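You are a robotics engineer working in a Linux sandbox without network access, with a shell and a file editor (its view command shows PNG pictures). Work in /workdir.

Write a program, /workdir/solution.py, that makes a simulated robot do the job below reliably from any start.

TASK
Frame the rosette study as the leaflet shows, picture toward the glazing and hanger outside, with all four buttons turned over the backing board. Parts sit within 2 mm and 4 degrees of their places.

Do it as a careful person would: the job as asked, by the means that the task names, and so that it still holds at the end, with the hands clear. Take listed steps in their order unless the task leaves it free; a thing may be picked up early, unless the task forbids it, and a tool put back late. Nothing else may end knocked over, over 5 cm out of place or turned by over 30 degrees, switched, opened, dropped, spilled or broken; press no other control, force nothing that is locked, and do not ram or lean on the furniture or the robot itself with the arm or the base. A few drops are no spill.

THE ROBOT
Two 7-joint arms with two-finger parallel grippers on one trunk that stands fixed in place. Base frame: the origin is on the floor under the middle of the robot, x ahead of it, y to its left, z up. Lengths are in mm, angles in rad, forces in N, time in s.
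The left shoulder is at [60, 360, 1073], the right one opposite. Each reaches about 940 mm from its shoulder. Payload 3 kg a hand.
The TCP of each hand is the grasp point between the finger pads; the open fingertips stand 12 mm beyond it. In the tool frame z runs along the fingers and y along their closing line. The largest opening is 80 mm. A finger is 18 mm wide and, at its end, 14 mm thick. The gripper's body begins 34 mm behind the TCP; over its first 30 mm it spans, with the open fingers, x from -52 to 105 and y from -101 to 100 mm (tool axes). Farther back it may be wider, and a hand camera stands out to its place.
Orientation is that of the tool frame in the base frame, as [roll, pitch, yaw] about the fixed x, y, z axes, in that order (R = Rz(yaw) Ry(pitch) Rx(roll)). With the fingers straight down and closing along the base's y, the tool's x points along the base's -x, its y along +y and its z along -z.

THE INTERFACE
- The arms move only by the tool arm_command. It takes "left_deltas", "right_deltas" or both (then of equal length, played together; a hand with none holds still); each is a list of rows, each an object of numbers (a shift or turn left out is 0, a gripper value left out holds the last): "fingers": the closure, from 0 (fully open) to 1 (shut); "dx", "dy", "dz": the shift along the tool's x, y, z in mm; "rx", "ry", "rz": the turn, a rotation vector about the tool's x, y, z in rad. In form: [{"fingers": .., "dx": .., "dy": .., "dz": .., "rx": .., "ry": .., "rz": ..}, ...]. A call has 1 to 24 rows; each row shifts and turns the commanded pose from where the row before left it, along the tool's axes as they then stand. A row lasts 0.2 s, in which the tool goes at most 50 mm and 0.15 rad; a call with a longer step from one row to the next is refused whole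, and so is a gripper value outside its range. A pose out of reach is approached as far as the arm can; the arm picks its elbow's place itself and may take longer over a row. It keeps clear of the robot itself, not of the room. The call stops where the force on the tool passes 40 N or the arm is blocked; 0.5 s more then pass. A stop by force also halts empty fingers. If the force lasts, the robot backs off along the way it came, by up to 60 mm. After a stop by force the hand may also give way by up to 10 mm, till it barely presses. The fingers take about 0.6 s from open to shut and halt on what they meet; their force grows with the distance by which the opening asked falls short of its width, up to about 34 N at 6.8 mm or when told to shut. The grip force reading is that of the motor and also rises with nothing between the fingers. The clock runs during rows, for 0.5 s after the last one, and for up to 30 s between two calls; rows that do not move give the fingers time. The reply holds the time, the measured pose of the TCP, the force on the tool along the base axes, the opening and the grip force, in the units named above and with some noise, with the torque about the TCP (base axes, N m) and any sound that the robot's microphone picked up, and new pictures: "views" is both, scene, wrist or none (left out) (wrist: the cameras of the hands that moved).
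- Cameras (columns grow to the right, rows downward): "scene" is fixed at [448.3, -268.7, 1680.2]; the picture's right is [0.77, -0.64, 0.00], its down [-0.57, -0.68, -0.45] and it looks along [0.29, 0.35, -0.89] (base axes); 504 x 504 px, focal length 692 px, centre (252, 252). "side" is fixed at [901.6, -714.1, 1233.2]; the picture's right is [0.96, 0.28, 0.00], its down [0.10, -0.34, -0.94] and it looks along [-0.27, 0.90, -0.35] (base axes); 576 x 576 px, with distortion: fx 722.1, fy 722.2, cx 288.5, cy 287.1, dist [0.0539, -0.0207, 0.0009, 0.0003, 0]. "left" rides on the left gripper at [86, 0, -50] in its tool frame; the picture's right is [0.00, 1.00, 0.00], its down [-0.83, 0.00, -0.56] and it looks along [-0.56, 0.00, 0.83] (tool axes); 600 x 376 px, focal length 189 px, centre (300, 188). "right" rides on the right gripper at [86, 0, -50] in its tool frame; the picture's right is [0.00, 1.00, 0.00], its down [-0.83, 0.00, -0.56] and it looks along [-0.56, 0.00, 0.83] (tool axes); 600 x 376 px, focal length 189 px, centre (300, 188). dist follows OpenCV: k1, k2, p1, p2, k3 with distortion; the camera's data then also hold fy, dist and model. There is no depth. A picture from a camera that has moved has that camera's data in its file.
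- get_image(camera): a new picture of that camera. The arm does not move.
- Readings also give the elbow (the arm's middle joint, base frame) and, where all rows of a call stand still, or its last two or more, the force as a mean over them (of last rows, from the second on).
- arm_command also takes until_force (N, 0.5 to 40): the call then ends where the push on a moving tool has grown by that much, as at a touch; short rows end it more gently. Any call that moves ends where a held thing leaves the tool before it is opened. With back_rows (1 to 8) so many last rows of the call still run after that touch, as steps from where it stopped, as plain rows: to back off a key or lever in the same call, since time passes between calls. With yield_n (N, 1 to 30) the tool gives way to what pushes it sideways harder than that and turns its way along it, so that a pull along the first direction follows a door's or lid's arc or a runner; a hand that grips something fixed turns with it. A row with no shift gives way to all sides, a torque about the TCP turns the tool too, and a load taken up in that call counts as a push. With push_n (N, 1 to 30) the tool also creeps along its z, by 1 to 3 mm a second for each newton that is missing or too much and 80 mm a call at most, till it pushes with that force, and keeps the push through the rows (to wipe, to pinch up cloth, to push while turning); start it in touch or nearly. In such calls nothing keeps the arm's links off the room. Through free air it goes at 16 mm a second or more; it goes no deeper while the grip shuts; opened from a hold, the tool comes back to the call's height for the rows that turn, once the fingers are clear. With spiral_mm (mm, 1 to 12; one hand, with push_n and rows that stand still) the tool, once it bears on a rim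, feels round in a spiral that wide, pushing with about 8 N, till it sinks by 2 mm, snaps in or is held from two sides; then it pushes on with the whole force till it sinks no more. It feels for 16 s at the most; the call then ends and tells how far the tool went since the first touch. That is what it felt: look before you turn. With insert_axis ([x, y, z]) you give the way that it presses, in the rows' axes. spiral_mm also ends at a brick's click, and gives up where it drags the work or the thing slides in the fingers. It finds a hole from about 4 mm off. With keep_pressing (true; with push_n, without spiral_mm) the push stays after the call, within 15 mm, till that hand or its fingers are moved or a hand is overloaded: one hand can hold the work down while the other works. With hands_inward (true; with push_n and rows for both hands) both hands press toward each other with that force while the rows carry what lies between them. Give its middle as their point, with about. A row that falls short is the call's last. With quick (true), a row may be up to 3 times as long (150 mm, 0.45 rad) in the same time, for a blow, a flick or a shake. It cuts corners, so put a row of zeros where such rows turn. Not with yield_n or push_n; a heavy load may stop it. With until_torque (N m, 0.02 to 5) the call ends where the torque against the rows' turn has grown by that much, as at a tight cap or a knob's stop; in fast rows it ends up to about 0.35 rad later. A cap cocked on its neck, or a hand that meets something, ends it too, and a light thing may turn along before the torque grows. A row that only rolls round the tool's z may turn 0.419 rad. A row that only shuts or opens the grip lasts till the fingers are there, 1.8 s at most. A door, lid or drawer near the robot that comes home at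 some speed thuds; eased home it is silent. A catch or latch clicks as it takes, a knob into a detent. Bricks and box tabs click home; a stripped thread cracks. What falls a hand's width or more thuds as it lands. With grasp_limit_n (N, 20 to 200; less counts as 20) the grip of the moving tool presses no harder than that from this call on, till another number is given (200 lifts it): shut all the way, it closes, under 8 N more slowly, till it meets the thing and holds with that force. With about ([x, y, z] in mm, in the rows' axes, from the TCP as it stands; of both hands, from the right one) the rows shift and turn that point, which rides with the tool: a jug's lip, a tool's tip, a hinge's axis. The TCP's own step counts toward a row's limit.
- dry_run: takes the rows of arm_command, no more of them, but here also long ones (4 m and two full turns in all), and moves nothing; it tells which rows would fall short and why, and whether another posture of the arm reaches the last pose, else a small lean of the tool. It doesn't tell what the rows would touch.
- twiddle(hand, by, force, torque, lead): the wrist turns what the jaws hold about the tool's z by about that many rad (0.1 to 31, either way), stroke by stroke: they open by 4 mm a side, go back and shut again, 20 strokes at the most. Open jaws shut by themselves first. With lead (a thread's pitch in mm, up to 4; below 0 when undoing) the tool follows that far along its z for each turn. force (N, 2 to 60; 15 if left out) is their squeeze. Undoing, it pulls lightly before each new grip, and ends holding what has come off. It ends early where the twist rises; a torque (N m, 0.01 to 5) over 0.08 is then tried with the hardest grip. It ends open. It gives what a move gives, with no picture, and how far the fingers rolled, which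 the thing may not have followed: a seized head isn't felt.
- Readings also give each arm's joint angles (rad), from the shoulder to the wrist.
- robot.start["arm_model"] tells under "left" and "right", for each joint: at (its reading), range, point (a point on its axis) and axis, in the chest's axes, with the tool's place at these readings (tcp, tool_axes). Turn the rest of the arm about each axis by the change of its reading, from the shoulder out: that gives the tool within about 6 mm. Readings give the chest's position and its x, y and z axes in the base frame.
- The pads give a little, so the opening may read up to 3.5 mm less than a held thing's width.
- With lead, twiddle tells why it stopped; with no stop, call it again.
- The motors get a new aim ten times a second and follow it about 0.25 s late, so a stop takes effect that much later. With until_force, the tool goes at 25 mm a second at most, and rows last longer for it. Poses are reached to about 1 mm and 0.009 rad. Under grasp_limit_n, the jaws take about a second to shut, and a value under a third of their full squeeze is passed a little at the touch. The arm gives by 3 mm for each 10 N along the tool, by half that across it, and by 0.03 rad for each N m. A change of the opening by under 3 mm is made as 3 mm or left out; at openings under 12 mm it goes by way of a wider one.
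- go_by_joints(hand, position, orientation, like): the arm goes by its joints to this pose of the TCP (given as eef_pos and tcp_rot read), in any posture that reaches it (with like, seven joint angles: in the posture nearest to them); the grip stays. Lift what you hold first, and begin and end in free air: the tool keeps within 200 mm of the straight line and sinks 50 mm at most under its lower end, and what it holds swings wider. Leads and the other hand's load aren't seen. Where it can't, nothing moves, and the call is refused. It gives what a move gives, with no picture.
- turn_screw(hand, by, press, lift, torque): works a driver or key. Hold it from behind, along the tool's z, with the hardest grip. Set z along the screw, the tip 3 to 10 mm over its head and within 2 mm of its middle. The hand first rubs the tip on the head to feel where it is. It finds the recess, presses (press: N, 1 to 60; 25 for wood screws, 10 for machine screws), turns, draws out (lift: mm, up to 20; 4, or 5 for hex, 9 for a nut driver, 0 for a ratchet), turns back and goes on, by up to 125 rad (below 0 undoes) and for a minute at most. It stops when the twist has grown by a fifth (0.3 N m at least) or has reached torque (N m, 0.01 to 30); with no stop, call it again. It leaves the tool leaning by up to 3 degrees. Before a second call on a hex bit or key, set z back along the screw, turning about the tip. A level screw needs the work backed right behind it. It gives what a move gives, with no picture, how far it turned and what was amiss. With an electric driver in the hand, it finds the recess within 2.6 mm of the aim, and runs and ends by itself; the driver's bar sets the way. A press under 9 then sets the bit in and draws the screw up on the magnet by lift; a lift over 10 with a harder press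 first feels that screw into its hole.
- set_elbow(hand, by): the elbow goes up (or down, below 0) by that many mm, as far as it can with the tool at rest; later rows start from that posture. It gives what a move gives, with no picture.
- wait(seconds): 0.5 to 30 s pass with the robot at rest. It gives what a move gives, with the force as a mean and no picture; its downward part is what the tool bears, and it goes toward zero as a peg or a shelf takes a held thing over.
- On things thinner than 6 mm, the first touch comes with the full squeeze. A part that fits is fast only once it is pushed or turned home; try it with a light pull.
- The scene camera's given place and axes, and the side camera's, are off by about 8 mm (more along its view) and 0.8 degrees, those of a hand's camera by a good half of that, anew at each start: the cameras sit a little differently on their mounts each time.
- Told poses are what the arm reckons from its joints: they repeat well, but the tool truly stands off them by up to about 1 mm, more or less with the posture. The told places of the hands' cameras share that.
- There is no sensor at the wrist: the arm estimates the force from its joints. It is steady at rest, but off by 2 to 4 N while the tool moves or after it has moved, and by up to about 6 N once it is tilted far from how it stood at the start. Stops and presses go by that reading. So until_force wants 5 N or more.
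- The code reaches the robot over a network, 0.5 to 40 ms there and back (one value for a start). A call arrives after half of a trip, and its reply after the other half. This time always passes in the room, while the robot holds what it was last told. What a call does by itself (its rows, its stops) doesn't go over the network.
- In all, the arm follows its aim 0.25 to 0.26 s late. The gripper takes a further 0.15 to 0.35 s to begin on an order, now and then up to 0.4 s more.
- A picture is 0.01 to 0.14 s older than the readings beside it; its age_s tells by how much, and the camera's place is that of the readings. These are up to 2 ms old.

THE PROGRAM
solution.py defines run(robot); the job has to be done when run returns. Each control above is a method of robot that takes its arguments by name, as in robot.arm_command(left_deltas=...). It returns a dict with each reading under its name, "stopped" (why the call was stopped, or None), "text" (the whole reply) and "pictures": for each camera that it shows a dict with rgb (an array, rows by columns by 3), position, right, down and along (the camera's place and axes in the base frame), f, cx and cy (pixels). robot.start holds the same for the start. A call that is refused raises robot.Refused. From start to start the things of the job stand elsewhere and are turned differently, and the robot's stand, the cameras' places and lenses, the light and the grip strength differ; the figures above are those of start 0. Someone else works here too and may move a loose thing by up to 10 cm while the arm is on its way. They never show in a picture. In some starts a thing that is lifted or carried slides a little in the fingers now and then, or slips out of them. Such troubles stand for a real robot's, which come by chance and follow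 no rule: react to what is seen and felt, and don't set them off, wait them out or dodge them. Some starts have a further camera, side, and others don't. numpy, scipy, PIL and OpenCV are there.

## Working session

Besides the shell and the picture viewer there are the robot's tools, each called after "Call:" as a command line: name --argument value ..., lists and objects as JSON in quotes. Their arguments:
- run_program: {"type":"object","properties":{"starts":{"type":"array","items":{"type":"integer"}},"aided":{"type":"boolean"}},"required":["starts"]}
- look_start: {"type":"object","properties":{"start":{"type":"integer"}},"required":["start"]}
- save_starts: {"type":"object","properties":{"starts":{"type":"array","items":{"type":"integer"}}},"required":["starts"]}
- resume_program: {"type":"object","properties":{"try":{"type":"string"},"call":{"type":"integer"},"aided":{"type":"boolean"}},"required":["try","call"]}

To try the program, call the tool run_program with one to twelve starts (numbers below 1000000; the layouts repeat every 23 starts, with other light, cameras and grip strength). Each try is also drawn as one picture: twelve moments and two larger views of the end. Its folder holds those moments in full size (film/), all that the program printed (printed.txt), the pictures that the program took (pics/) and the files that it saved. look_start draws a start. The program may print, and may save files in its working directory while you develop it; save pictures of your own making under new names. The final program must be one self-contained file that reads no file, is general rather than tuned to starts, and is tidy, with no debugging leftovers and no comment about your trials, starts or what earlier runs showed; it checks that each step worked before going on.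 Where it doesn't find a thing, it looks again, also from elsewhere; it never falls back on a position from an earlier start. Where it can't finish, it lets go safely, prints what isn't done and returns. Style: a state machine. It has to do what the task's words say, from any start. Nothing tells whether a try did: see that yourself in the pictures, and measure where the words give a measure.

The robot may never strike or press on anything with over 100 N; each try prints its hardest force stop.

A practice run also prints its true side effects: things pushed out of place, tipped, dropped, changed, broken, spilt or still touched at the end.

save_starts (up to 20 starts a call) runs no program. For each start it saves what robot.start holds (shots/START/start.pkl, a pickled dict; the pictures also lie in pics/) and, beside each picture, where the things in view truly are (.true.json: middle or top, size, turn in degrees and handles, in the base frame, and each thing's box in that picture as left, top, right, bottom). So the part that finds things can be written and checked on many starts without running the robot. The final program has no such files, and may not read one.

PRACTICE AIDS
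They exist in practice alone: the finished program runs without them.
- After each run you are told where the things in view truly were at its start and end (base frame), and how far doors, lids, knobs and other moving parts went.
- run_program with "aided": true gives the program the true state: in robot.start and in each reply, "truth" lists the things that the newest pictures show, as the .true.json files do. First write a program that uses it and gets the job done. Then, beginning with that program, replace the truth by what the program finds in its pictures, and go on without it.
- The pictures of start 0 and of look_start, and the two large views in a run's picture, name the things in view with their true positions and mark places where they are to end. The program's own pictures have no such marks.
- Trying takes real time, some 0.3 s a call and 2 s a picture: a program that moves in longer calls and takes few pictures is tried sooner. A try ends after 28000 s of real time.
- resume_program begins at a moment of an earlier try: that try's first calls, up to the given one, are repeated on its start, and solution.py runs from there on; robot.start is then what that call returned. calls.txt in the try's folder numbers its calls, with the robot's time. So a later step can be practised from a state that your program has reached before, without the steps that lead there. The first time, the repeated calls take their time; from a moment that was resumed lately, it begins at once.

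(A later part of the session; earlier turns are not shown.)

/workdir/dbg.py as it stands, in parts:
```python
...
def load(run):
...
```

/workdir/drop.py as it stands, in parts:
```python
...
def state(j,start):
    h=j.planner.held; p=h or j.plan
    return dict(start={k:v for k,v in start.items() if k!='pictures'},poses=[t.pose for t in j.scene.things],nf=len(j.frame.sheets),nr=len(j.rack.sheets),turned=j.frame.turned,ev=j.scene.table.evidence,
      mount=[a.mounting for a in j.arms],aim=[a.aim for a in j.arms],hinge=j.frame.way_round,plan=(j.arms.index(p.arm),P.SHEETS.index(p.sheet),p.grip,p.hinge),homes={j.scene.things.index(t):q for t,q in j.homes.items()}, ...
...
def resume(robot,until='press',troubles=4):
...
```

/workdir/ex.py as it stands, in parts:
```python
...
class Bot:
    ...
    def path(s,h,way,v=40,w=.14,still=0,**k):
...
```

```bash
cd /workdir && cat src/g_job.py; cat sm.py o.sh ed.py
```

```text
# ----------------------------------------------------------------------------------- state machine

MOST_TROUBLES, MOST_STEPS = 12, 160
SHEET_FOUND = 0.4
MOST_PROUD = 2.3
REPLAN_DISTANCE = 12.0


class State(Enum):
    SURVEY = auto()
    CHOOSE = auto()
    CALIBRATE = auto()
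    PICK = auto()
    CARRY = auto()
    STAND = auto()
    LOWER = auto()
    PRESS = auto()
    BUTTON = auto()
    DRAG = auto()
    INSPECT = auto()
    RECOVER = auto()
    SEEK = auto()
    TIP_UP = auto()
    FINISH = auto()


class Job:
    """Each state has a method of its name, which does that step and gives the next state."""

    def __init__(self, robot):
        self.robot = robot
        self.arms = [Arm(robot, "right"), Arm(robot, "left")]
        self.scene = Scene()
        self.frame, self.rack, self.fallen = self.scene.frame, self.scene.rack, self.scene.fallen
        self.planner = Planner(self.scene, self.arms)
        self.plan = None
        self.homes = {}

    def run(self):
        state = State.SURVEY
        for _ in range(MOST_STEPS):
            if state is State.FINISH or sum(self.planner.failures.values()) > MOST_TROUBLES:
                break
            try:
                state = getattr(self, state.name.lower())()
            except (Trouble, self.robot.Refused) as trouble:
                print(f"{state.name.lower()}: {trouble}")
                self.planner.failures[repr(self.plan)] += 1
                state = State.RECOVER
        self.finish()

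    # Looking and moving

    def view(self, camera):
        picture = self.robot.get_image(camera=camera)["pictures"][camera]
        mounting = next((arm.mounting for arm in self.arms if arm.side == camera), None)
        return View(camera, picture, mounting, sum((arm.blockers(camera) for arm in self.arms), NOTHING))

    def all_views(self):
        return [self.view(camera) for camera in ("scene", "left", "right")]

    def has_changed(self, thing, view):
        """Measure the thing; tells whether it or another has moved so far that the plan has to be made anew."""
        changed = self.scene.locate(thing, view) > REPLAN_DISTANCE
        for other in self.scene.things:
            if other is not thing and self.scene.is_gone(other, view):
                before = other.pose
                self.scene.survey(other, self.all_views(), spot(before), SEARCH_RADIUS)
                changed |= apart(before, other.pose) > 2 * REPLAN_DISTANCE
        return changed

    def go(self, arm, goal):
        """Move a hand through free air, with the other one out of its way."""
        obstacles = self.scene.solid() + TABLE
        for other in self.arms:
            if other is not arm and apart(other.aim, other.parking) > 20:
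                other.travel(other.parking, obstacles)
        if apart(arm.aim, goal) > 0.5:
            arm.travel(goal, obstacles)

    def overlook(self, arm, place, twist, aside=0):
        """Look at a place from above, with the wrist turned that far from its middle."""
        across = unit(np.cross([0, 0, 1], arm.shoulder - place))
        for lean, height in itertools.product((0, 12, 25, 38), (125, 170, 220)):
            pose = shift(*place) @ turn(*across * lean) @ turn(z=arm.easy_yaw(place) + twist) @ shift(0, aside, height) @ DOWN
            if arm.strain(pose) < 0.8 and (HAND + fingers(FULL_OPENING)).at(pose).gap(self.scene.solid()) > 35:
                self.go(arm, pose)
                return self.view(arm.side)
        raise Trouble(f"the {arm.side} hand finds no place to look from")

    # States

    def survey(self):
        """Find the frame, the rack and the leaflet, if need be from several places."""
        for attempt in range(4):
            if attempt:
                for arm in self.arms:
                    arm.follow([shift(z=max(0, 1100 - arm.aim[2, 3])) @ arm.aim], FAST)
                arm = self.arms[attempt % 2]
                self.go(arm, arm.parking if attempt == 1 else shift(500, 100 * arm.outward, 1130) @ DOWN)
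            views = self.all_views()
            middle = views[0].on_level(views[0].centre[None], TABLE_Z)[0]
            if all([self.scene.survey(thing, views, middle, 450) for thing in self.scene.things]):
                for view in views:
                    self.scene.table.add(view, self.scene.solid())
                return State.CHOOSE
        print("The frame, the rack and the leaflet couldn't all be found.")
        return State.FINISH

    def choose(self):
        """Plan the next step: a sheet, a button, room for either, or putting back what was moved."""
        planner, frame = self.planner, self.frame
        if self.fallen.pose is not None:
            plan = planner.raise_plan()
        elif len(frame.sheets) < len(SHEETS):
            plan = planner.first_plan(planner.sheet_plans, len(SHEETS) - len(frame.sheets), (self.rack, frame))
        elif frame.open_buttons():
            plan = planner.first_plan(planner.button_plans, len(frame.open_buttons()), (frame,))
        else:
            plan = planner.best(filter(None, (planner.drag_plan(thing, self.homes[thing]) for thing in self.strayed())))
            if not plan:
                return State.INSPECT
        if not plan:
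            raise Trouble("the next step is out of reach")
        self.plan, planner.working = plan, plan.arm
        if plan.arm.mounting is None:
            return State.CALIBRATE
        if isinstance(plan, SheetPlan):
            return State.CARRY if planner.held else State.PICK
        return {RaisePlan: State.TIP_UP, ButtonPlan: State.BUTTON, DragPlan: State.DRAG}[type(plan)]

    def strayed(self):
        return [thing for thing, home in self.homes.items() if apart(thing.pose, home, lever=60) > 28]

    def calibrate(self):
        """Learn how the hand's camera sits by looking at the frame from four sides."""
        arm, scene, frame = self.plan.arm, self.scene, self.frame
        arm.set_opening(FULL_OPENING)
        sightings, others = [], scene.solid(frame)
        for twist, aside in ((110, 40), (40, -40), (-35, 40), (-110, -40)):
            view = self.overlook(arm, spot(frame.pose), twist * arm.outward, aside)
            score, pose = scene.sighting(frame, view)
            if score > FOUND:
                sightings.append((score, view, pose))
                frame.pose = frame.levelled(pose)
        if len(sightings) < 3:
            raise Trouble(f"the {frame.name} isn't in sight")
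        _, views, poses = zip(*sightings)
        mounting, pose = camera_mounting(frame, views, poses, others)
        if any(agreement(frame, view, pose, others) < score - 0.15 for score, view, _ in sightings):
            raise Trouble("the views of the frame don't agree")
        arm.mounting, frame.pose = mounting, pose
        for thing in (self.rack, scene.leaflet):
            scene.survey(thing, views, spot(thing.pose), SEARCH_RADIUS)
        for view in views:
            scene.table.add(view, scene.solid())
        return State.CHOOSE

    def pick(self):
        """Take the sheet by its top edge and lift it out of the rack."""
        arm, sheet, grip = self.plan.arm, self.plan.sheet, self.plan.grip
        self.go(arm, self.rack.pose @ sheet.racked() @ shift(0, 50, 45) @ grip)
        arm.set_opening(PICK_OPENING)
        view = self.view(arm.side)
        if self.has_changed(self.rack, view):
            return State.CHOOSE
        self.rack.sheets.remove(sheet)
        guesses = [self.rack.pose @ shift(x=x) @ sheet.racked() for x in range(-15, 16, 3)]
        share, pose = find_sheet(sheet, view, guesses, self.rack.body().at(self.rack.pose))
        if share < SHEET_FOUND:
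            raise Trouble(f"the {sheet.name} doesn't show in its slot")
        arm.follow([pose @ shift(y=30) @ grip, pose @ grip])
        arm.trim()
        self.lift(self.plan)
        return State.CARRY

    def lift(self, plan):
        """Grip the sheet that is between the fingers and draw it up along itself."""
        arm = plan.arm
        arm.grasp(plan.sheet.thickness, plan.sheet.name)
        self.planner.held, self.fallen.pose, arm.load = plan, None, plan.sheet.solid().at(inverse(plan.grip))
        arm.follow([arm.aim @ inverse(plan.grip) @ shift(y=55) @ plan.grip])

    def carry(self):
        plan = self.plan
        self.go(plan.arm, plan.standing(self.frame) @ shift(y=50) @ plan.grip)
        return State.CHOOSE if self.has_changed(self.frame, self.view(plan.arm.side)) else State.STAND

    def stand(self):
        """Stand the sheet in the rebate and let it lean on one finger; grip it anew while an end rides on the rim."""
        plan, arm, frame = self.plan, self.plan.arm, self.frame
        aside, height = 0.0, frame.depth() + 14
        for _ in range(6):
            standing = plan.standing(frame)
            arm.follow([standing @ shift(aside, height) @ plan.grip], GENTLE)
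            arm.trim()
            arm.touch(standing @ shift(aside, -1) @ plan.grip)
            arm.set_opening(12)
            arm.follow([standing @ plan.grip], GENTLE)
            arm.set_opening(45, FULL_OPENING)
            along, inward, raised = self.leaning_offset()
            if abs(along) < 2.2 and raised < 1.2:
                self.planner.held, arm.load = None, NOTHING
                return State.LOWER
            arm.set_opening(45, 15)
            arm.grasp(plan.sheet.thickness, plan.sheet.name)
            aside, height = -along - np.clip(along, -2, 2), 3
            arm.follow([standing @ shift(y=height) @ plan.grip], GENTLE)
        raise Trouble(f"the {plan.sheet.name} won't stand in the rebate")

    def leaning_offset(self):
        """Where the middle of the leaning sheet's foot is: along the wall, toward it, and over the ledge."""
        plan, frame = self.plan, self.frame
        view = self.view(plan.arm.side)
        self.scene.locate(frame, view, plan.sheet.solid().grown(3).at(plan.standing(frame, OPEN_LEAN)))
        share, pose = find_sheet(plan.sheet, view, plan.leanings(frame), frame.placed().grown(-1))
        if share < SHEET_FOUND:
            raise Trouble(f"the {plan.sheet.name} doesn't lean on the finger")
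        return apply(inverse(plan.wall(frame)) @ pose, [0, -SHEET_Y, plan.sheet.thickness / 2])

    def lower(self):
        """Let the sheet down like a lid, and draw the finger out from under its edge."""
        arm, wall = self.plan.arm, self.plan.wall(self.frame)
        arm.follow(self.plan.lowering(self.frame, 12), GENTLE)
        arm.follow([shift(*-10 * wall[:3, 1]) @ arm.aim], CREEP / 2)
        arm.follow([shift(z=30) @ arm.aim])
        return State.PRESS

    def press(self):
        """See that the sheet is in the frame, and feel that both of its ends lie flat."""
        plan, arm, frame = self.plan, self.plan.arm, self.frame
        self.go(arm, shift(z=90) @ plan.pressings(frame)[0])
        arm.set_opening(PRESS_OPENING)
        view = self.view(arm.side)
        with frame.supposed_with(plan.sheet):
            self.scene.locate(frame, view)
            if not frame.shows_top_sheet(view):
                raise Trouble(f"the {plan.sheet.name} doesn't show in the frame")
        for pressing in plan.pressings(frame):
            over = shift(z=frame.depth() + 5) @ pressing
            arm.follow([over])
            proud = arm.touch(shift(z=-3) @ pressing) - 3
            arm.follow([over])
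            if proud > MOST_PROUD:
                raise Trouble(f"the {plan.sheet.name} doesn't lie flat")
        frame.sheets.append(plan.sheet)
        frame.way_round = plan.way_round()
        arm.follow([shift(z=40) @ arm.aim])
        return State.CHOOSE

    def take_hold(self, arm, thing, handle):
        """Look at the thing from over its handle and grip that; tells whether the plan still stood."""
        self.go(arm, thing.pose @ handle @ shift(z=-90))
        arm.set_opening(thing.handle_width + HANDLE_PLAY)
        if self.has_changed(thing, self.view(arm.side)):
            return False
        arm.follow([thing.pose @ handle @ shift(z=-30), thing.pose @ handle])
        arm.trim()
        arm.grasp(thing.handle_width, f"{thing.name}'s handle")
        return True

    def let_go(self, arm, thing):
        """Let go of a handle and look at the thing again; gives the pose at which it was held, in its axes."""
        held = arm.pose
        arm.set_opening(thing.handle_width + HANDLE_PLAY)
        arm.aim = arm.pose
        arm.follow([held @ shift(z=-90)])
        self.scene.locate(thing, self.view(arm.side))
        held = inverse(thing.pose) @ held
        if thing is self.frame:
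            index = np.argmin([length(spot(button) - spot(held)) for button in BUTTONS])
            thing.turned[index] = 45 + wrap(heading((inverse(BUTTONS[index]) @ held)[:, 0]) - 45, 180)

    def button(self):
        """Twist a button by its fin, pressing down so that the frame doesn't turn with it."""
        plan, arm, frame = self.plan, self.plan.arm, self.frame
        if self.take_hold(arm, frame, frame.pinch(plan.index, plan.side, frame.turned[plan.index])):
            sweep = plan.sweep(frame, 13)
            arm.follow([shift(z=-4) @ pose for pose in sweep] + sweep[-1:], GENTLE)
            frame.turned[plan.index] = BUTTON_TURN
            self.let_go(arm, frame)
        return State.CHOOSE

    def drag(self):
        """Slide the rack or the frame over the table."""
        plan, thing = self.plan, self.plan.thing
        if self.take_hold(plan.arm, thing, plan.handle):
            self.homes.setdefault(thing, thing.pose)
            plan.arm.follow([plan.goal @ plan.handle], GENTLE)
            thing.pose = plan.goal
            self.let_go(plan.arm, thing)
        return State.CHOOSE

    def inspect(self):
        """See that the backing board is in the frame, with each button over it."""
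        frame = self.frame
        view = self.overlook(self.plan.arm, spot(frame.pose), 0)
        self.scene.locate(frame, view)
        if not frame.shows_top_sheet(view):
            raise Trouble(f"the {BACKING.name} doesn't show in the frame")
        return State.CHOOSE if frame.read_buttons(view) else State.FINISH

    def recover(self):
        """Let go of a handle, lift the hands clear, and go on to look for a missing sheet or at everything."""
        plan, held, fallen = self.plan, self.planner.held, self.fallen
        if held and not held.arm.holds(held.sheet.thickness):
            plan, self.planner.held, held.arm.load = held, None, NOTHING
        missing = len(self.frame.sheets + self.rack.sheets) + bool(self.planner.held) < len(SHEETS)
        if missing and fallen.pose is None:
            fallen.sheet = plan.sheet
            fallen.pose = fallen.levelled(plan.arm.pose @ inverse(plan.grip) @ turn(z=plan.upturned))
        for arm in self.arms:
            arm.withdraw()
        return State.SEEK if missing else State.SURVEY

    def seek(self):
        """Look for the missing sheet from more and more places; it may have dropped into its slot or the frame."""
        arm, scene, fallen, sheet = self.plan.arm, self.scene, self.fallen, self.fallen.sheet
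        others, views = scene.solid(fallen).grown(-1), []
        for twist, height in ((70, 30), (-70, 30), (0, 90), (110, 150)):
            self.overlook(arm, spot(fallen.levelled(fallen.pose)) + [0, 0, height + 30], twist * arm.outward)
            arm.set_opening(FULL_OPENING)
            views.append(self.view(arm.side))
            poses = [self.rack.pose @ sheet.racked(), *fallen_poses(sheet, views, fallen.pose)]
            share, pose = best_of(fit_sheet(sheet, views, pose, others) for pose in poses)
            if len(views) > 1 and share > FOUND:
                break
        else:
            raise Trouble(f"the {sheet.name} isn't to be found")
        fallen.pose = sheet.oriented(max(views, key=lambda view: abs(spot(inverse(pose) @ view.pose)[2])), pose, fallen.pose)
        for thing in (self.frame, self.rack):
            if length(spot(thing.pose) - spot(pose)) < 180:
                with suppress(Trouble):
                    scene.locate(thing, max(views, key=lambda view: view.shows(thing.placed().corners()).sum()))
        return self.sort_out(arm, sheet)

    def sort_out(self, arm, sheet):
        """The state to go on with, now that the missing sheet has been found."""
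        fallen = self.fallen
        twins = [fallen.pose] + [fallen.pose @ turn(x=180)] * (not sheet.marked_face)
        if any(apart(twin, self.rack.pose @ sheet.racked(), lever=50) < 16 for twin in twins):
            fallen.pose = None
            self.rack.sheets.insert(0, sheet)
        for hinge, twin in itertools.product((0, 180), twins):
            plans = [SheetPlan(arm, sheet, grip, hinge) for grip in sheet_grips([GRIP_ASIDE])]
            lying = plans[0].lying(self.frame)
            if apart(shift(z=np.clip(lying[2, 3] - twin[2, 3], -3, 3)) @ twin, lying) < 5:
                fallen.pose = None
                self.plan = min(plans, key=lambda plan: effort(arm, plan.pressings(self.frame), PRESS_OPENING, self.frame, self.scene))
                return State.PRESS
        return State.CHOOSE

    def tip_up(self):
        """Raise the fallen sheet on one finger, see how it leans there, and grip it."""
        plan, arm, scene, sheet = self.plan, self.plan.arm, self.scene, self.fallen.sheet
        beside, *raising = plan.raising(scene, 14)
        self.go(arm, beside @ shift(z=-50))
        arm.set_opening(FULL_OPENING)
        arm.follow([beside @ shift(z=-28)])
        short = arm.touch(beside @ shift(z=2.5)) - 2.5
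        arm.follow([pose @ shift(z=-short * share) for pose, share in zip(raising, np.linspace(1, 0, len(raising)))], GENTLE)
        grip, lid = plan.grip(scene), plan.lids(scene, 2)[-1]
        edge = shift(grip[0, 3], SHEET_Y)
        guesses = [lid @ edge @ shift(y=up) @ turn(x=lean) @ turn(y=swing, z=roll) @ inverse(edge)
                   for up in (-8, 4, 16) for lean, swing, roll in grid((-6, 4, 14), (-10, 0, 10), (-10, 0, 10))]
        view, others = self.view(arm.side), scene.solid(self.fallen).grown(-1)
        share, lid = best_of(fit_sheet(sheet, [view], guess, others) for guess in guesses)
        if share < SHEET_FOUND or apart(lid @ edge, guesses[40] @ edge, lever=30) > 40:
            raise Trouble(f"the {sheet.name} didn't come up")
        standing = tipped(sheet, lid, lean_of(lid) - SPLAY)
        grip = shift(x=spot(inverse(standing) @ arm.pose)[0] - grip[0, 3]) @ grip
        arm.follow([standing @ grip], GENTLE)
        arm.set_opening(45, 15)
        self.plan = replace(plan.then, grip=plan.flip(self.fallen.pose) @ grip)
        self.lift(self.plan)
        return State.CHOOSE

    def finish(self):
        """Put down what is held, take the hands away, and tell what isn't done."""
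        if held := self.planner.held:
            with suppress(Trouble):
                self.go(held.arm, self.rack.pose @ held.sheet.racked() @ shift(y=40) @ held.grip)
            held.arm.touch(shift(z=TABLE_Z - held.arm.aim[2, 3]) @ held.arm.aim)
            held.arm.load = NOTHING
        for arm in self.arms:
            with suppress(Trouble):
                arm.withdraw()
        for sheet in SHEETS[len(self.frame.sheets):]:
            print(f"Not done: the {sheet.name} isn't in the frame.")
        if self.frame.open_buttons():
            print(f"Not done: {len(self.frame.open_buttons())} of the buttons aren't turned.")


def run(robot):
    Job(robot).run()
"""compact summary of dev runs: python3 sm.py 012"""
import sys,glob,re
for d in sorted(glob.glob(f'/workdir/runs/{sys.argv[1]}*')):
    o=d.split('/')[-1]+':'; see={}; st=''
    for l in open(d+'/out.txt'):
        t=l[12:].strip(); n=l[1:4].strip()
        if 'dry_run' in t: see.setdefault('dry',[]).append(0); continue
        if m:=re.match(r'see +(\w+) (\S+) moved (\S+)',t):
            see.setdefault(m[1],[]).append(float(m[2]))
            if float(m[3])>25 and st!='CALIBRATE': o+=f' <{m[1]} moved {m[3]} #{n}>'
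        elif t.startswith('sheet'): see.setdefault('sheet',[]).append(float(t.split()[1]))
        elif m:=re.match(r'PICK \w+ (\w+) (\w)\w+ (.*)',t): o+=f'\n  #{n} {m[1]} {m[2]} {m[3]}'
        elif t.startswith('leaning'): o+=' L'+','.join(t[8:].strip('[]').split())
        elif t.startswith('touch'): o+=(' T' if st=='STAND' else ' P')+t.split()[2]
        elif t.startswith('mounting'): o+=' '+re.sub(r' +',' ',t[9:].split(']')[0])+']'
        elif t.startswith('BUTTON'): o+=' '+t[7]+t[-2:]
        elif t.startswith(('DRAG','PRINT','!','NOTE','TIP_UP')): o+=f'\n  #{n} '+t[:130]
        elif t.startswith('real'): o+=f'\n  {l[:11]} {t}'
        elif not l.startswith('[') : o+='\n'+l.rstrip()[:150]
        if t[:4].isupper() and t[:4] not in('PRIN','NOTE'): st=t.split()[0]
    print(o,{k:(min(v) if k!='dry' else len(v)) for k,v in see.items()})
#!/bin/bash
# o.sh run [from] [count]
grep -v dry_run /workdir/runs/$1/out.txt | cut -c1-200 | tail -n +${2:-1} | head -${3:-70}
def sub(path,old,new,count=1):
    path='/workdir/src/'+next(f for f in __import__('os').listdir('/workdir/src') if f.startswith(path)) if len(path)==1 else path
    s=open(path).read()
    assert s.count(old)>=1,('missing',path,old[:60])
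    assert count!=1 or s.count(old)==1,('many',path,old[:60])
    open(path,'w').write(s.replace(old,new))
def between(path,start,end,new):
    """replace from start (inclusive) up to end (exclusive)"""
    path='/workdir/src/'+next(f for f in __import__('os').listdir('/workdir/src') if f.startswith(path)) if len(path)==1 else path
    s=open(path).read(); assert s.count(start)==1,(s.count(start),start)
    i=s.index(start); j=s.index(end,i+1) if end else len(s)
    open(path,'w').write(s[:i]+new+s[j:])
```

```bash
cd /workdir && python3 - <<'E'
import pickle,glob
for f in sorted(glob.glob('runs/*/state.pkl')):
    s=pickle.load(open(f,'rb')); print(f,s['n'],s['nf'],s['nr'],s['plan'][:2],s['plan'][3])
E
sed -n 26,34p runs/016_start23/calls.txt | cut -c1-150; ls runs | tail -30
cat > solution.py <<'E'
import sys; sys.path.insert(0,'/workdir')
import drop
def run(robot): drop.resume(robot)
E
```

```text
runs/016_start14/state.pkl 65 1 2 (0, 1) 0
runs/016_start15/state.pkl 189 3 0 (1, 3) 0
runs/016_start17/state.pkl 164 3 0 (1, 3) 180
runs/016_start18/state.pkl 69 1 2 (0, 1) 180
runs/016_start20/state.pkl 65 1 2 (0, 1) 0
runs/016_start21/state.pkl 63 1 2 (1, 1) 180
runs/016_start22/state.pkl 159 3 0 (0, 3) 180
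runs/016_start23/state.pkl 30 0 3 (1, 0) 0
runs/016_start24/state.pkl 64 1 2 (1, 1) 180
runs/016_start28/state.pkl 30 0 3 (0, 0) 180
runs/016_start29/state.pkl 66 1 2 (0, 1) 0
26 46.2 s arm_command
27 47.8 s arm_command
28 47.8 s dry_run
29 51.9 s arm_command
30 52.8 s arm_command
31 54.3 s arm_command
32 54.3 s dry_run
33 56.2 s arm_command
34 56.2 s get_image
011_start2
012_start0
012_start19
012_start2
012_start7
013_start0
014_start0
015_start1
015_start11
015_start12
015_start13
015_start3
015_start4
015_start5
015_start6
015_start8
015_start9
016_start14
016_start15
016_start17
016_start18
016_start20
016_start21
016_start22
016_start23
016_start24
016_start28
016_start29
016_start33
017_start33
```

Call:
resume_program --try "016_start23" --call 30 --aided true

```text
start 23: the program ran to its end; ended at 130 s after 52 calls; force stops 0; side effects: none; picture: runs/018_start23/film.png
truly, at the start (base frame, mm): picture frame middle [651.0, 113.0, 769.0], turned 39.0 degrees; glazing pane middle [787.0, -103.0, 821.0], turned -52.0 degrees; window mount middle [817.0, -80.0, 821.0], turned -52.0 degrees; rosette study middle [844.0, -59.0, 821.0], turned -52.0 degrees; backing board middle [873.0, -36.0, 821.0], turned -52.0 degrees; framing leaflet middle [802.0, 285.0, 893.0], turned -45.0 degrees; back turn button middle [602.0, 158.0, 782.0], turned to 0.0 degrees (shut 0.0, open 90.0); right turn button middle [713.0, 177.0, 782.0], turned to 0.0 degrees (shut 0.0, open 90.0); front turn button middle [701.0, 68.0, 782.0], turned to 0.0 degrees (shut 0.0, open 90.0); left turn button middle [589.0, 50.0, 782.0], turned to 0.0 degrees (shut 0.0, open 90.0); framing rack middle [834.0, -66.0, 797.0], turned -52.0 degrees; brush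 drawer middle [640.0, 202.0, 648.0], slid to 0.0 (shut 0.0, open 300.0); pencil sketch middle [749.0, 608.0, 760.0], its own corners [[639.0, 625.0, 761.0], [743.0, 497.0, 761.0], [859.0, 592.0, 761.0], [756.0, 720.0, 761.0]], 100% lying open; sketching pencil middle [875.0, 526.0, 764.0], turned 49.0 degrees; mop brush middle [928.0, 486.0, 766.0], turned 48.0 degrees
truly, at the end (base frame, mm): picture frame middle [664.0, 103.0, 769.0], turned 45.0 degrees; glazing pane middle [664.0, 103.0, 768.0], turned 45.0 degrees; window mount middle [817.0, -79.0, 821.0], turned -52.0 degrees; rosette study middle [845.0, -58.0, 821.0], turned -52.0 degrees; backing board middle [874.0, -35.0, 821.0], turned -52.0 degrees; right turn button middle [719.0, 172.0, 782.0], turned to 0.0 degrees (shut 0.0, open 90.0); front turn button middle [717.0, 63.0, 782.0], turned to 0.0 degrees (shut 0.0, open 90.0); back turn button middle [610.0, 143.0, 782.0], turned to 0.0 degrees (shut 0.0, open 90.0); left turn button middle [608.0, 34.0, 782.0], turned to 0.0 degrees (shut 0.0, open 90.0); framing leaflet middle [802.0, 285.0, 893.0], turned -45.0 degrees; brush drawer middle [640.0, 202.0, 648.0], slid to 0.0 (shut 0.0, open 300.0); framing rack middle [835.0, -66.0, 797.0], turned -52.0 degrees; flower painting middle [1070.0, 123.0, 761.0], its own corners [[956.0, 125.0, 762.0], [1083.0, 13.0, 763.0], [1181.0, 120.0, 762.0], [1060.0, 233.0, 762.0]], 100% lying open; kneaded eraser middle [1029.0, 334.0, 766.0]; round brush middle [959.0, 456.0, 764.0], turned 43.0 degrees; mop brush middle [928.0, 486.0, 766.0], turned 48.0 degrees
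truly, parts that move: back turn button turns from 0 (shut) to 90 (open) degrees: 0 at the start, 0 to 0 on the way, 0 at the end; right turn button turns from 0 (shut) to 90 (open) degrees: 0 at the start, 0 to 0 on the way, 0 at the end; front turn button turns from 0 (shut) to 90 (open) degrees: 0 at the start, 0 to 0 on the way, 0 at the end; left turn button turns from 0 (shut) to 90 (open) degrees: 0 at the start, 0 to 0 on the way, 0 at the end; brush drawer slides from 0 (shut) to 300 (open) mm: 0 at the start, 0 to 0 on the way, 0 at the end
```

```bash
cd /workdir && ./o.sh 018_start23; ls runs/018_start23
```

```text
[  0    53] RECOVER 
[  2    56] SEEK 
[  7    59] NOTE fallen 0.86 [613.9  81.1 786.6] yaw 42 tilt 11 true [613.0, 82.0, 786.0] yaw 42.0 tilt 11 z [767.0, 805.0]
[ 12    65] NOTE fallen 0.91 [614.2  81.3 786.6] yaw 42 tilt 11 true [613.0, 82.0, 786.0] yaw 42.0 tilt 11 z [767.0, 805.0]
[ 12    65]   see frame 0.90 moved 0.5 err [ 0.4 -1.1 -0.  -0.1]
[ 12    65] TIP_UP glazing pane left u-28 g0 h0 up0 bite(20, 7)
[ 18    82]   touch short 0.7 False [0.1, 0.8, 3.4]
[ 20    85] NOTE fallen 0.56 [638.7  67.9 809.1] yaw -129 tilt 36 true [638.0, 68.0, 802.0] yaw 50.0 tilt 35 z [760.0, 845.0]
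[ 24    92] CARRY 
[ 27    94]   see frame 0.73 moved 27.6 err [ 0.4 -2.  -0.1 -0.1]
[ 27    94] CARRY 
[ 30    96]   see frame 0.77 moved 0.4 err [ 0.6 -2.2  0.  -0.1]
[ 30    96] STAND 
[ 33   100]   trim left [ 0.8 -0.1 -0.6  0.3 -0.3 -0.4]
[ 34   103]   touch short 4.3 True [3.6, 1.4, 1.8]
[ 38   106]   see frame 0.80 moved 0.9 err [ 0.7 -1.3 -0.  -0.2]
[ 38   106]   sheet 0.70 at [654.7 113.5 806.2] true [653.0, 114.0, 807.0] yaw 45.0 tilt 133 z [767.0, 846.0]
[ 38   106]   leaning [ 0.1 -1.1  0.2]
[ 38   106] LOWER 
[ 41   114] PRESS 
[ 45   116]   see frame 0.86 moved 1.9 err [ 0.2 -1.5  0.  -0.5]
[ 47   121]   touch short 2.9 True [0.9, 2.2, 1.4]
[ 50   127]   touch short 2.9 True [1.0, 1.1, 2.8]
[ 52   130] real 93s cpu 10s
calls.txt
d007.jpg
d012.jpg
d020.jpg
d027.jpg
d030.jpg
d038.jpg
d045.jpg
film
film.png
joints.pkl
log.pkl
out.txt
pics
printed.txt
solution.py
```

View /workdir/runs/018_start23/film.png

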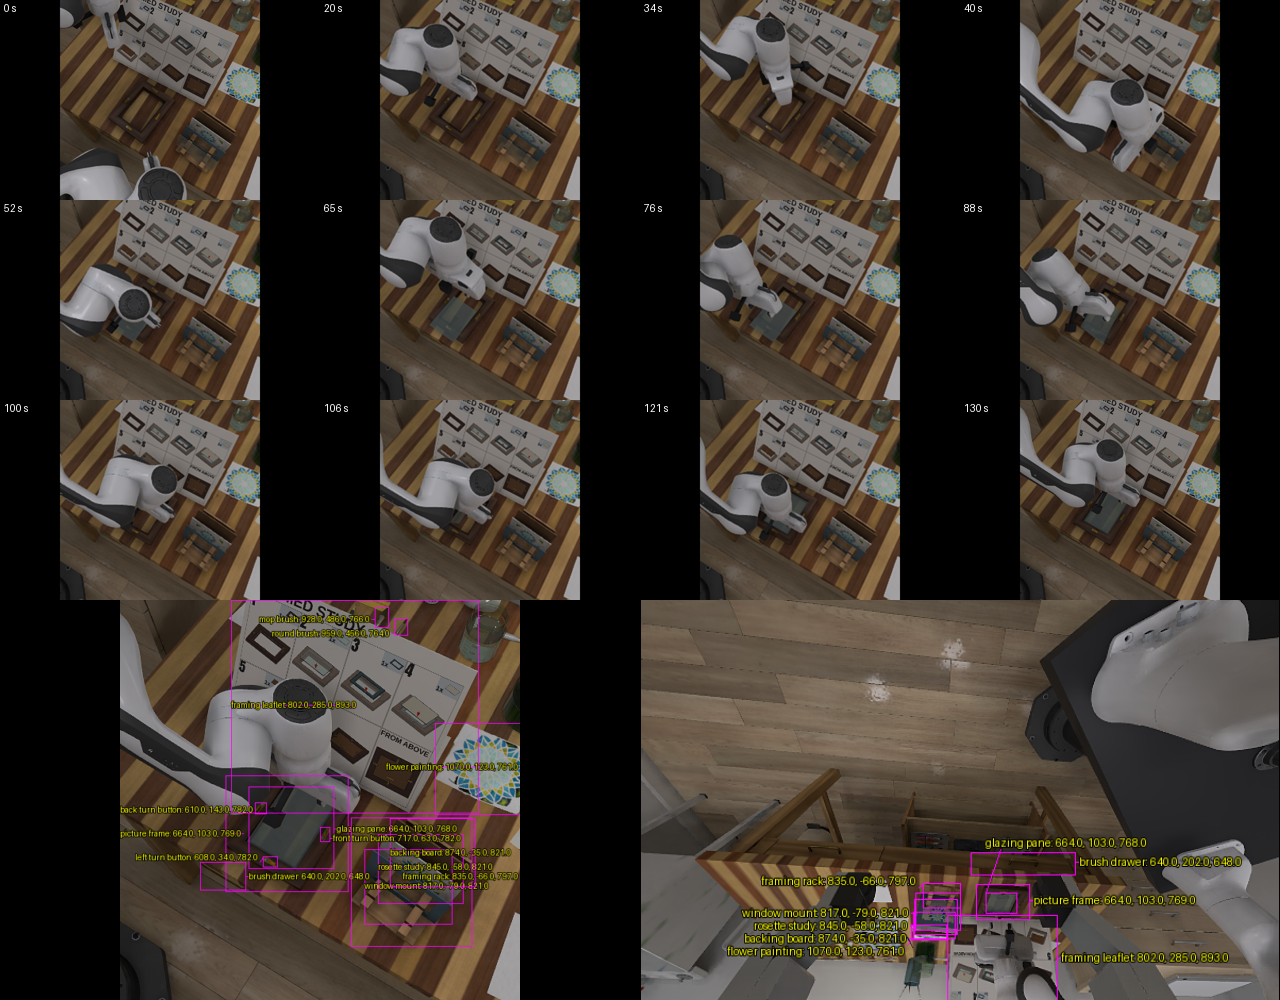

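View /workdir/runs/018_start23/d020.jpg

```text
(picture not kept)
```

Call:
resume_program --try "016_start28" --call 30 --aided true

```text
start 28: the program ran to its end; ended at 228 s after 105 calls; force stops 0; side effects: none; picture: runs/019_start28/film.png
truly, at the start (base frame, mm): picture frame middle [486.0, -218.0, 769.0], turned -155.0 degrees; glazing pane middle [443.0, -499.0, 821.0], turned -72.0 degrees; window mount middle [479.0, -487.0, 821.0], turned -72.0 degrees; rosette study middle [511.0, -476.0, 821.0], turned -72.0 degrees; backing board middle [547.0, -465.0, 821.0], turned -72.0 degrees; front turn button middle [448.0, -162.0, 782.0], turned to 0.0 degrees (shut 0.0, open 90.0); left turn button middle [561.0, -171.0, 782.0], turned to 0.0 degrees (shut 0.0, open 90.0); right turn button middle [411.0, -265.0, 782.0], turned to 0.0 degrees (shut 0.0, open 90.0); back turn button middle [523.0, -273.0, 782.0], turned to 0.0 degrees (shut 0.0, open 90.0); framing rack middle [499.0, -480.0, 797.0], turned -72.0 degrees; framing leaflet middle [726.0, -258.0, 893.0], turned -90.0 degrees; brush drawer middle [546.0, -210.0, 648.0], slid to 0.0 (shut 0.0, open 300.0); blank sheet middle [480.0, -810.0, 760.0], its own corners [[399.0, -733.0, 761.0], [411.0, -898.0, 761.0], [560.0, -887.0, 761.0], [549.0, -723.0, 761.0]], 100% lying open
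truly, at the end (base frame, mm): picture frame middle [485.0, -216.0, 769.0], turned -155.0 degrees; glazing pane middle [488.0, -206.0, 779.0], turned -155.0 degrees; window mount middle [479.0, -487.0, 821.0], turned -72.0 degrees; rosette study middle [511.0, -476.0, 821.0], turned -72.0 degrees; backing board middle [547.0, -465.0, 821.0], turned -72.0 degrees; front turn button middle [448.0, -160.0, 782.0], turned to 0.0 degrees (shut 0.0, open 90.0); right turn button middle [410.0, -262.0, 782.0], turned to 0.0 degrees (shut 0.0, open 90.0); back turn button middle [522.0, -272.0, 782.0], turned to 0.0 degrees (shut 0.0, open 90.0); left turn button middle [561.0, -170.0, 782.0], turned to 0.0 degrees (shut 0.0, open 90.0); brush drawer middle [546.0, -210.0, 648.0], slid to 0.0 (shut 0.0, open 300.0); framing leaflet middle [726.0, -258.0, 893.0], turned -90.0 degrees; framing rack middle [500.0, -480.0, 797.0], turned -72.0 degrees
truly, parts that move: front turn button turns from 0 (shut) to 90 (open) degrees: 0 at the start, 0 to 0 on the way, 0 at the end; left turn button turns from 0 (shut) to 90 (open) degrees: 0 at the start, 0 to 0 on the way, 0 at the end; right turn button turns from 0 (shut) to 90 (open) degrees: 0 at the start, 0 to 0 on the way, 0 at the end; back turn button turns from 0 (shut) to 90 (open) degrees: 0 at the start, 0 to 0 on the way, 0 at the end; brush drawer slides from 0 (shut) to 300 (open) mm: 0 at the start, 0 to 0 on the way, 0 at the end; mixing flap turns from 0 (shut) to 180 (open) degrees: 180 at the start, 180 to 180 on the way, 180 at the end
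tip_up: the glazing pane didn't come up
tip_up: the fingers shut to 0.0 mm, which isn't the glazing pane
tip_up: the glazing pane didn't come up
tip_up: the fingers shut to 0.0 mm, which isn't the glazing pane
tip_up: the fingers shut to 0.0 mm, which isn't the glazing pane
```

Call:
resume_program --try "016_start24" --call 64 --aided true

```text
start 24: the program ran to its end; ended at 245 s after 98 calls; force stops 0; side effects: none; picture: runs/020_start24/film.png
truly, at the start (base frame, mm): picture frame middle [595.0, 159.0, 769.0], turned -38.0 degrees; glazing pane middle [720.0, -40.0, 821.0], turned -45.0 degrees; window mount middle [747.0, -13.0, 821.0], turned -45.0 degrees; rosette study middle [771.0, 11.0, 821.0], turned -45.0 degrees; backing board middle [797.0, 38.0, 821.0], turned -45.0 degrees; left turn button middle [520.0, 205.0, 782.0], turned to 0.0 degrees (shut 0.0, open 90.0); back turn button middle [628.0, 217.0, 782.0], turned to 0.0 degrees (shut 0.0, open 90.0); framing leaflet middle [721.0, 361.0, 893.0], turned -45.0 degrees; front turn button middle [563.0, 101.0, 782.0], turned to 0.0 degrees (shut 0.0, open 90.0); right turn button middle [671.0, 112.0, 782.0], turned to 0.0 degrees (shut 0.0, open 90.0); framing rack middle [762.0, 2.0, 797.0], turned -45.0 degrees; brush drawer middle [570.0, 273.0, 648.0], slid to 0.0 (shut 0.0, open 300.0)
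truly, at the end (base frame, mm): picture frame middle [599.0, 140.0, 769.0], turned -45.0 degrees; glazing pane middle [599.0, 140.0, 768.0], turned -44.0 degrees; window mount middle [600.0, 140.0, 771.0], turned -45.0 degrees; rosette study middle [773.0, 13.0, 821.0], turned -45.0 degrees; backing board middle [797.0, 37.0, 821.0], turned -45.0 degrees; right turn button middle [668.0, 85.0, 782.0], turned to 0.0 degrees (shut 0.0, open 90.0); front turn button middle [559.0, 86.0, 782.0], turned to 0.0 degrees (shut 0.0, open 90.0); back turn button middle [638.0, 194.0, 782.0], turned to -0.0 degrees (shut 0.0, open 90.0); left turn button middle [529.0, 195.0, 782.0], turned to 0.0 degrees (shut 0.0, open 90.0); framing rack middle [764.0, 5.0, 797.0], turned -45.0 degrees; brush drawer middle [570.0, 273.0, 648.0], slid to 0.0 (shut 0.0, open 300.0); framing leaflet middle [721.0, 361.0, 893.0], turned -45.0 degrees; flower painting middle [999.0, 194.0, 761.0], its own corners [[885.0, 196.0, 762.0], [1012.0, 84.0, 763.0], [1110.0, 191.0, 762.0], [989.0, 304.0, 762.0]], 100% lying open; kneaded eraser middle [958.0, 405.0, 766.0]
truly, parts that move: left turn button turns from 0 (shut) to 90 (open) degrees: 0 at the start, 0 to 0 on the way, 0 at the end; back turn button turns from 0 (shut) to 90 (open) degrees: 0 at the start, 0 to 0 on the way, -0 at the end; front turn button turns from 0 (shut) to 90 (open) degrees: 0 at the start, 0 to 0 on the way, 0 at the end; right turn button turns from 0 (shut) to 90 (open) degrees: 0 at the start, 0 to 0 on the way, 0 at the end; brush drawer slides from 0 (shut) to 300 (open) mm: 0 at the start, 0 to 0 on the way, 0 at the end
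tip_up: the window mount didn't come up
tip_up: the window mount didn't come up
```

Call:
resume_program --try "016_start14" --call 65 --aided true

```text
start 14: the program ran to its end; ended at 308 s after 116 calls; force stops 0; side effects: none; picture: runs/021_start14/film.png
truly, at the start (base frame, mm): picture frame middle [658.0, 21.0, 769.0], turned 53.0 degrees; glazing pane middle [802.0, -178.0, 821.0], turned -19.0 degrees; window mount middle [814.0, -142.0, 821.0], turned -19.0 degrees; rosette study middle [825.0, -110.0, 821.0], turned -19.0 degrees; backing board middle [838.0, -75.0, 821.0], turned -19.0 degrees; back turn button middle [600.0, 53.0, 782.0], turned to 0.0 degrees (shut 0.0, open 90.0); right turn button middle [703.0, 97.0, 782.0], turned to 0.0 degrees (shut 0.0, open 90.0); framing leaflet middle [765.0, 252.0, 893.0], turned -44.0 degrees; left turn button middle [613.0, -55.0, 782.0], turned to 0.0 degrees (shut 0.0, open 90.0); front turn button middle [717.0, -11.0, 782.0], turned to 0.0 degrees (shut 0.0, open 90.0); brush drawer middle [605.0, 167.0, 648.0], slid to 0.0 (shut 0.0, open 300.0)
truly, at the end (base frame, mm): picture frame middle [657.0, 14.0, 769.0], turned 54.0 degrees; glazing pane middle [657.0, 14.0, 768.0], turned 54.0 degrees; window mount middle [657.0, 13.0, 771.0], turned -127.0 degrees; rosette study middle [825.0, -110.0, 821.0], turned -19.0 degrees; backing board middle [837.0, -75.0, 821.0], turned -19.0 degrees; left turn button middle [612.0, -63.0, 782.0], turned to 0.0 degrees (shut 0.0, open 90.0); back turn button middle [598.0, 45.0, 782.0], turned to 0.0 degrees (shut 0.0, open 90.0); front turn button middle [716.0, -18.0, 782.0], turned to 0.0 degrees (shut 0.0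, open 90.0); right turn button middle [701.0, 90.0, 782.0], turned to 0.0 degrees (shut 0.0, open 90.0); framing rack middle [821.0, -121.0, 797.0], turned -19.0 degrees; brush drawer middle [605.0, 167.0, 648.0], slid to 0.0 (shut 0.0, open 300.0); framing leaflet middle [765.0, 252.0, 893.0], turned -44.0 degrees; flower painting middle [1034.0, 87.0, 761.0], its own corners [[921.0, 90.0, 762.0], [1047.0, -22.0, 763.0], [1145.0, 84.0, 762.0], [1025.0, 198.0, 762.0]], 100% lying open
truly, parts that move: back turn button turns from 0 (shut) to 90 (open) degrees: 0 at the start, 0 to 0 on the way, 0 at the end; right turn button turns from 0 (shut) to 90 (open) degrees: 0 at the start, 0 to 0 on the way, 0 at the end; left turn button turns from 0 (shut) to 90 (open) degrees: 0 at the start, 0 to 0 on the way, 0 at the end; front turn button turns from 0 (shut) to 90 (open) degrees: 0 at the start, 0 to 0 on the way, 0 at the end; brush drawer slides from 0 (shut) to 300 (open) mm: 0 at the start, 0 to 0 on the way, 0 at the end; mixing flap turns from 0 (shut) to 180 (open) degrees: 180 at the start, 180 to 180 on the way, 180 at the end
tip_up: the window mount didn't come up
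tip_up: the window mount didn't come up
tip_up: the window mount didn't come up
```

Call:
resume_program --try "016_start21" --call 63 --aided true

```text
start 21: the program ran to its end; ended at 293 s after 127 calls; force stops 0; side effects: none; picture: runs/022_start21/film.png
truly, at the start (base frame, mm): picture frame middle [633.0, 118.0, 769.0], turned 163.0 degrees; glazing pane middle [750.0, -79.0, 821.0], turned -63.0 degrees; window mount middle [783.0, -62.0, 821.0], turned -63.0 degrees; rosette study middle [814.0, -46.0, 821.0], turned -63.0 degrees; backing board middle [847.0, -29.0, 821.0], turned -63.0 degrees; right turn button middle [546.0, 135.0, 782.0], turned to 0.0 degrees (shut 0.0, open 90.0); front turn button middle [643.0, 184.0, 782.0], turned to 0.0 degrees (shut 0.0, open 90.0); framing leaflet middle [756.0, 325.0, 893.0], turned -45.0 degrees; back turn button middle [623.0, 52.0, 782.0], turned to 0.0 degrees (shut 0.0, open 90.0); left turn button middle [720.0, 102.0, 782.0], turned to 0.0 degrees (shut 0.0, open 90.0); brush drawer middle [605.0, 237.0, 648.0], slid to 0.0 (shut 0.0, open 300.0); framing rack middle [803.0, -52.0, 797.0], turned -63.0 degrees
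truly, at the end (base frame, mm): picture frame middle [644.0, 130.0, 769.0], turned 157.0 degrees; glazing pane middle [644.0, 130.0, 768.0], turned -23.0 degrees; window mount middle [644.0, 129.0, 771.0], turned -23.0 degrees; rosette study middle [816.0, -45.0, 821.0], turned -63.0 degrees; backing board middle [848.0, -29.0, 821.0], turned -63.0 degrees; left turn button middle [728.0, 105.0, 782.0], turned to 0.0 degrees (shut 0.0, open 90.0); back turn button middle [627.0, 65.0, 782.0], turned to 0.0 degrees (shut 0.0, open 90.0); front turn button middle [660.0, 195.0, 782.0], turned to 0.0 degrees (shut 0.0, open 90.0); right turn button middle [559.0, 155.0, 782.0], turned to 0.0 degrees (shut 0.0, open 90.0); framing leaflet middle [756.0, 325.0, 893.0], turned -45.0 degrees; framing rack middle [804.0, -51.0, 797.0], turned -63.0 degrees; brush drawer middle [605.0, 237.0, 648.0], slid to 0.0 (shut 0.0, open 300.0); flower painting middle [1034.0, 158.0, 761.0], its own corners [[921.0, 160.0, 762.0], [1047.0, 48.0, 763.0], [1145.0, 155.0, 762.0], [1025.0, 268.0, 762.0]], 100% lying open; kneaded eraser middle [994.0, 369.0, 766.0]
truly, parts that move: right turn button turns from 0 (shut) to 90 (open) degrees: 0 at the start, 0 to 0 on the way, 0 at the end; front turn button turns from 0 (shut) to 90 (open) degrees: 0 at the start, 0 to 0 on the way, 0 at the end; back turn button turns from 0 (shut) to 90 (open) degrees: 0 at the start, 0 to 0 on the way, 0 at the end; left turn button turns from 0 (shut) to 90 (open) degrees: 0 at the start, 0 to 0 on the way, 0 at the end; brush drawer slides from 0 (shut) to 300 (open) mm: 0 at the start, 0 to 0 on the way, 0 at the end; mixing flap turns from 0 (shut) to 180 (open) degrees: 180 at the start, 180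 to 180 on the way, 180 at the end
tip_up: the window mount didn't come up
tip_up: the window mount didn't come up
tip_up: the window mount didn't come up
```

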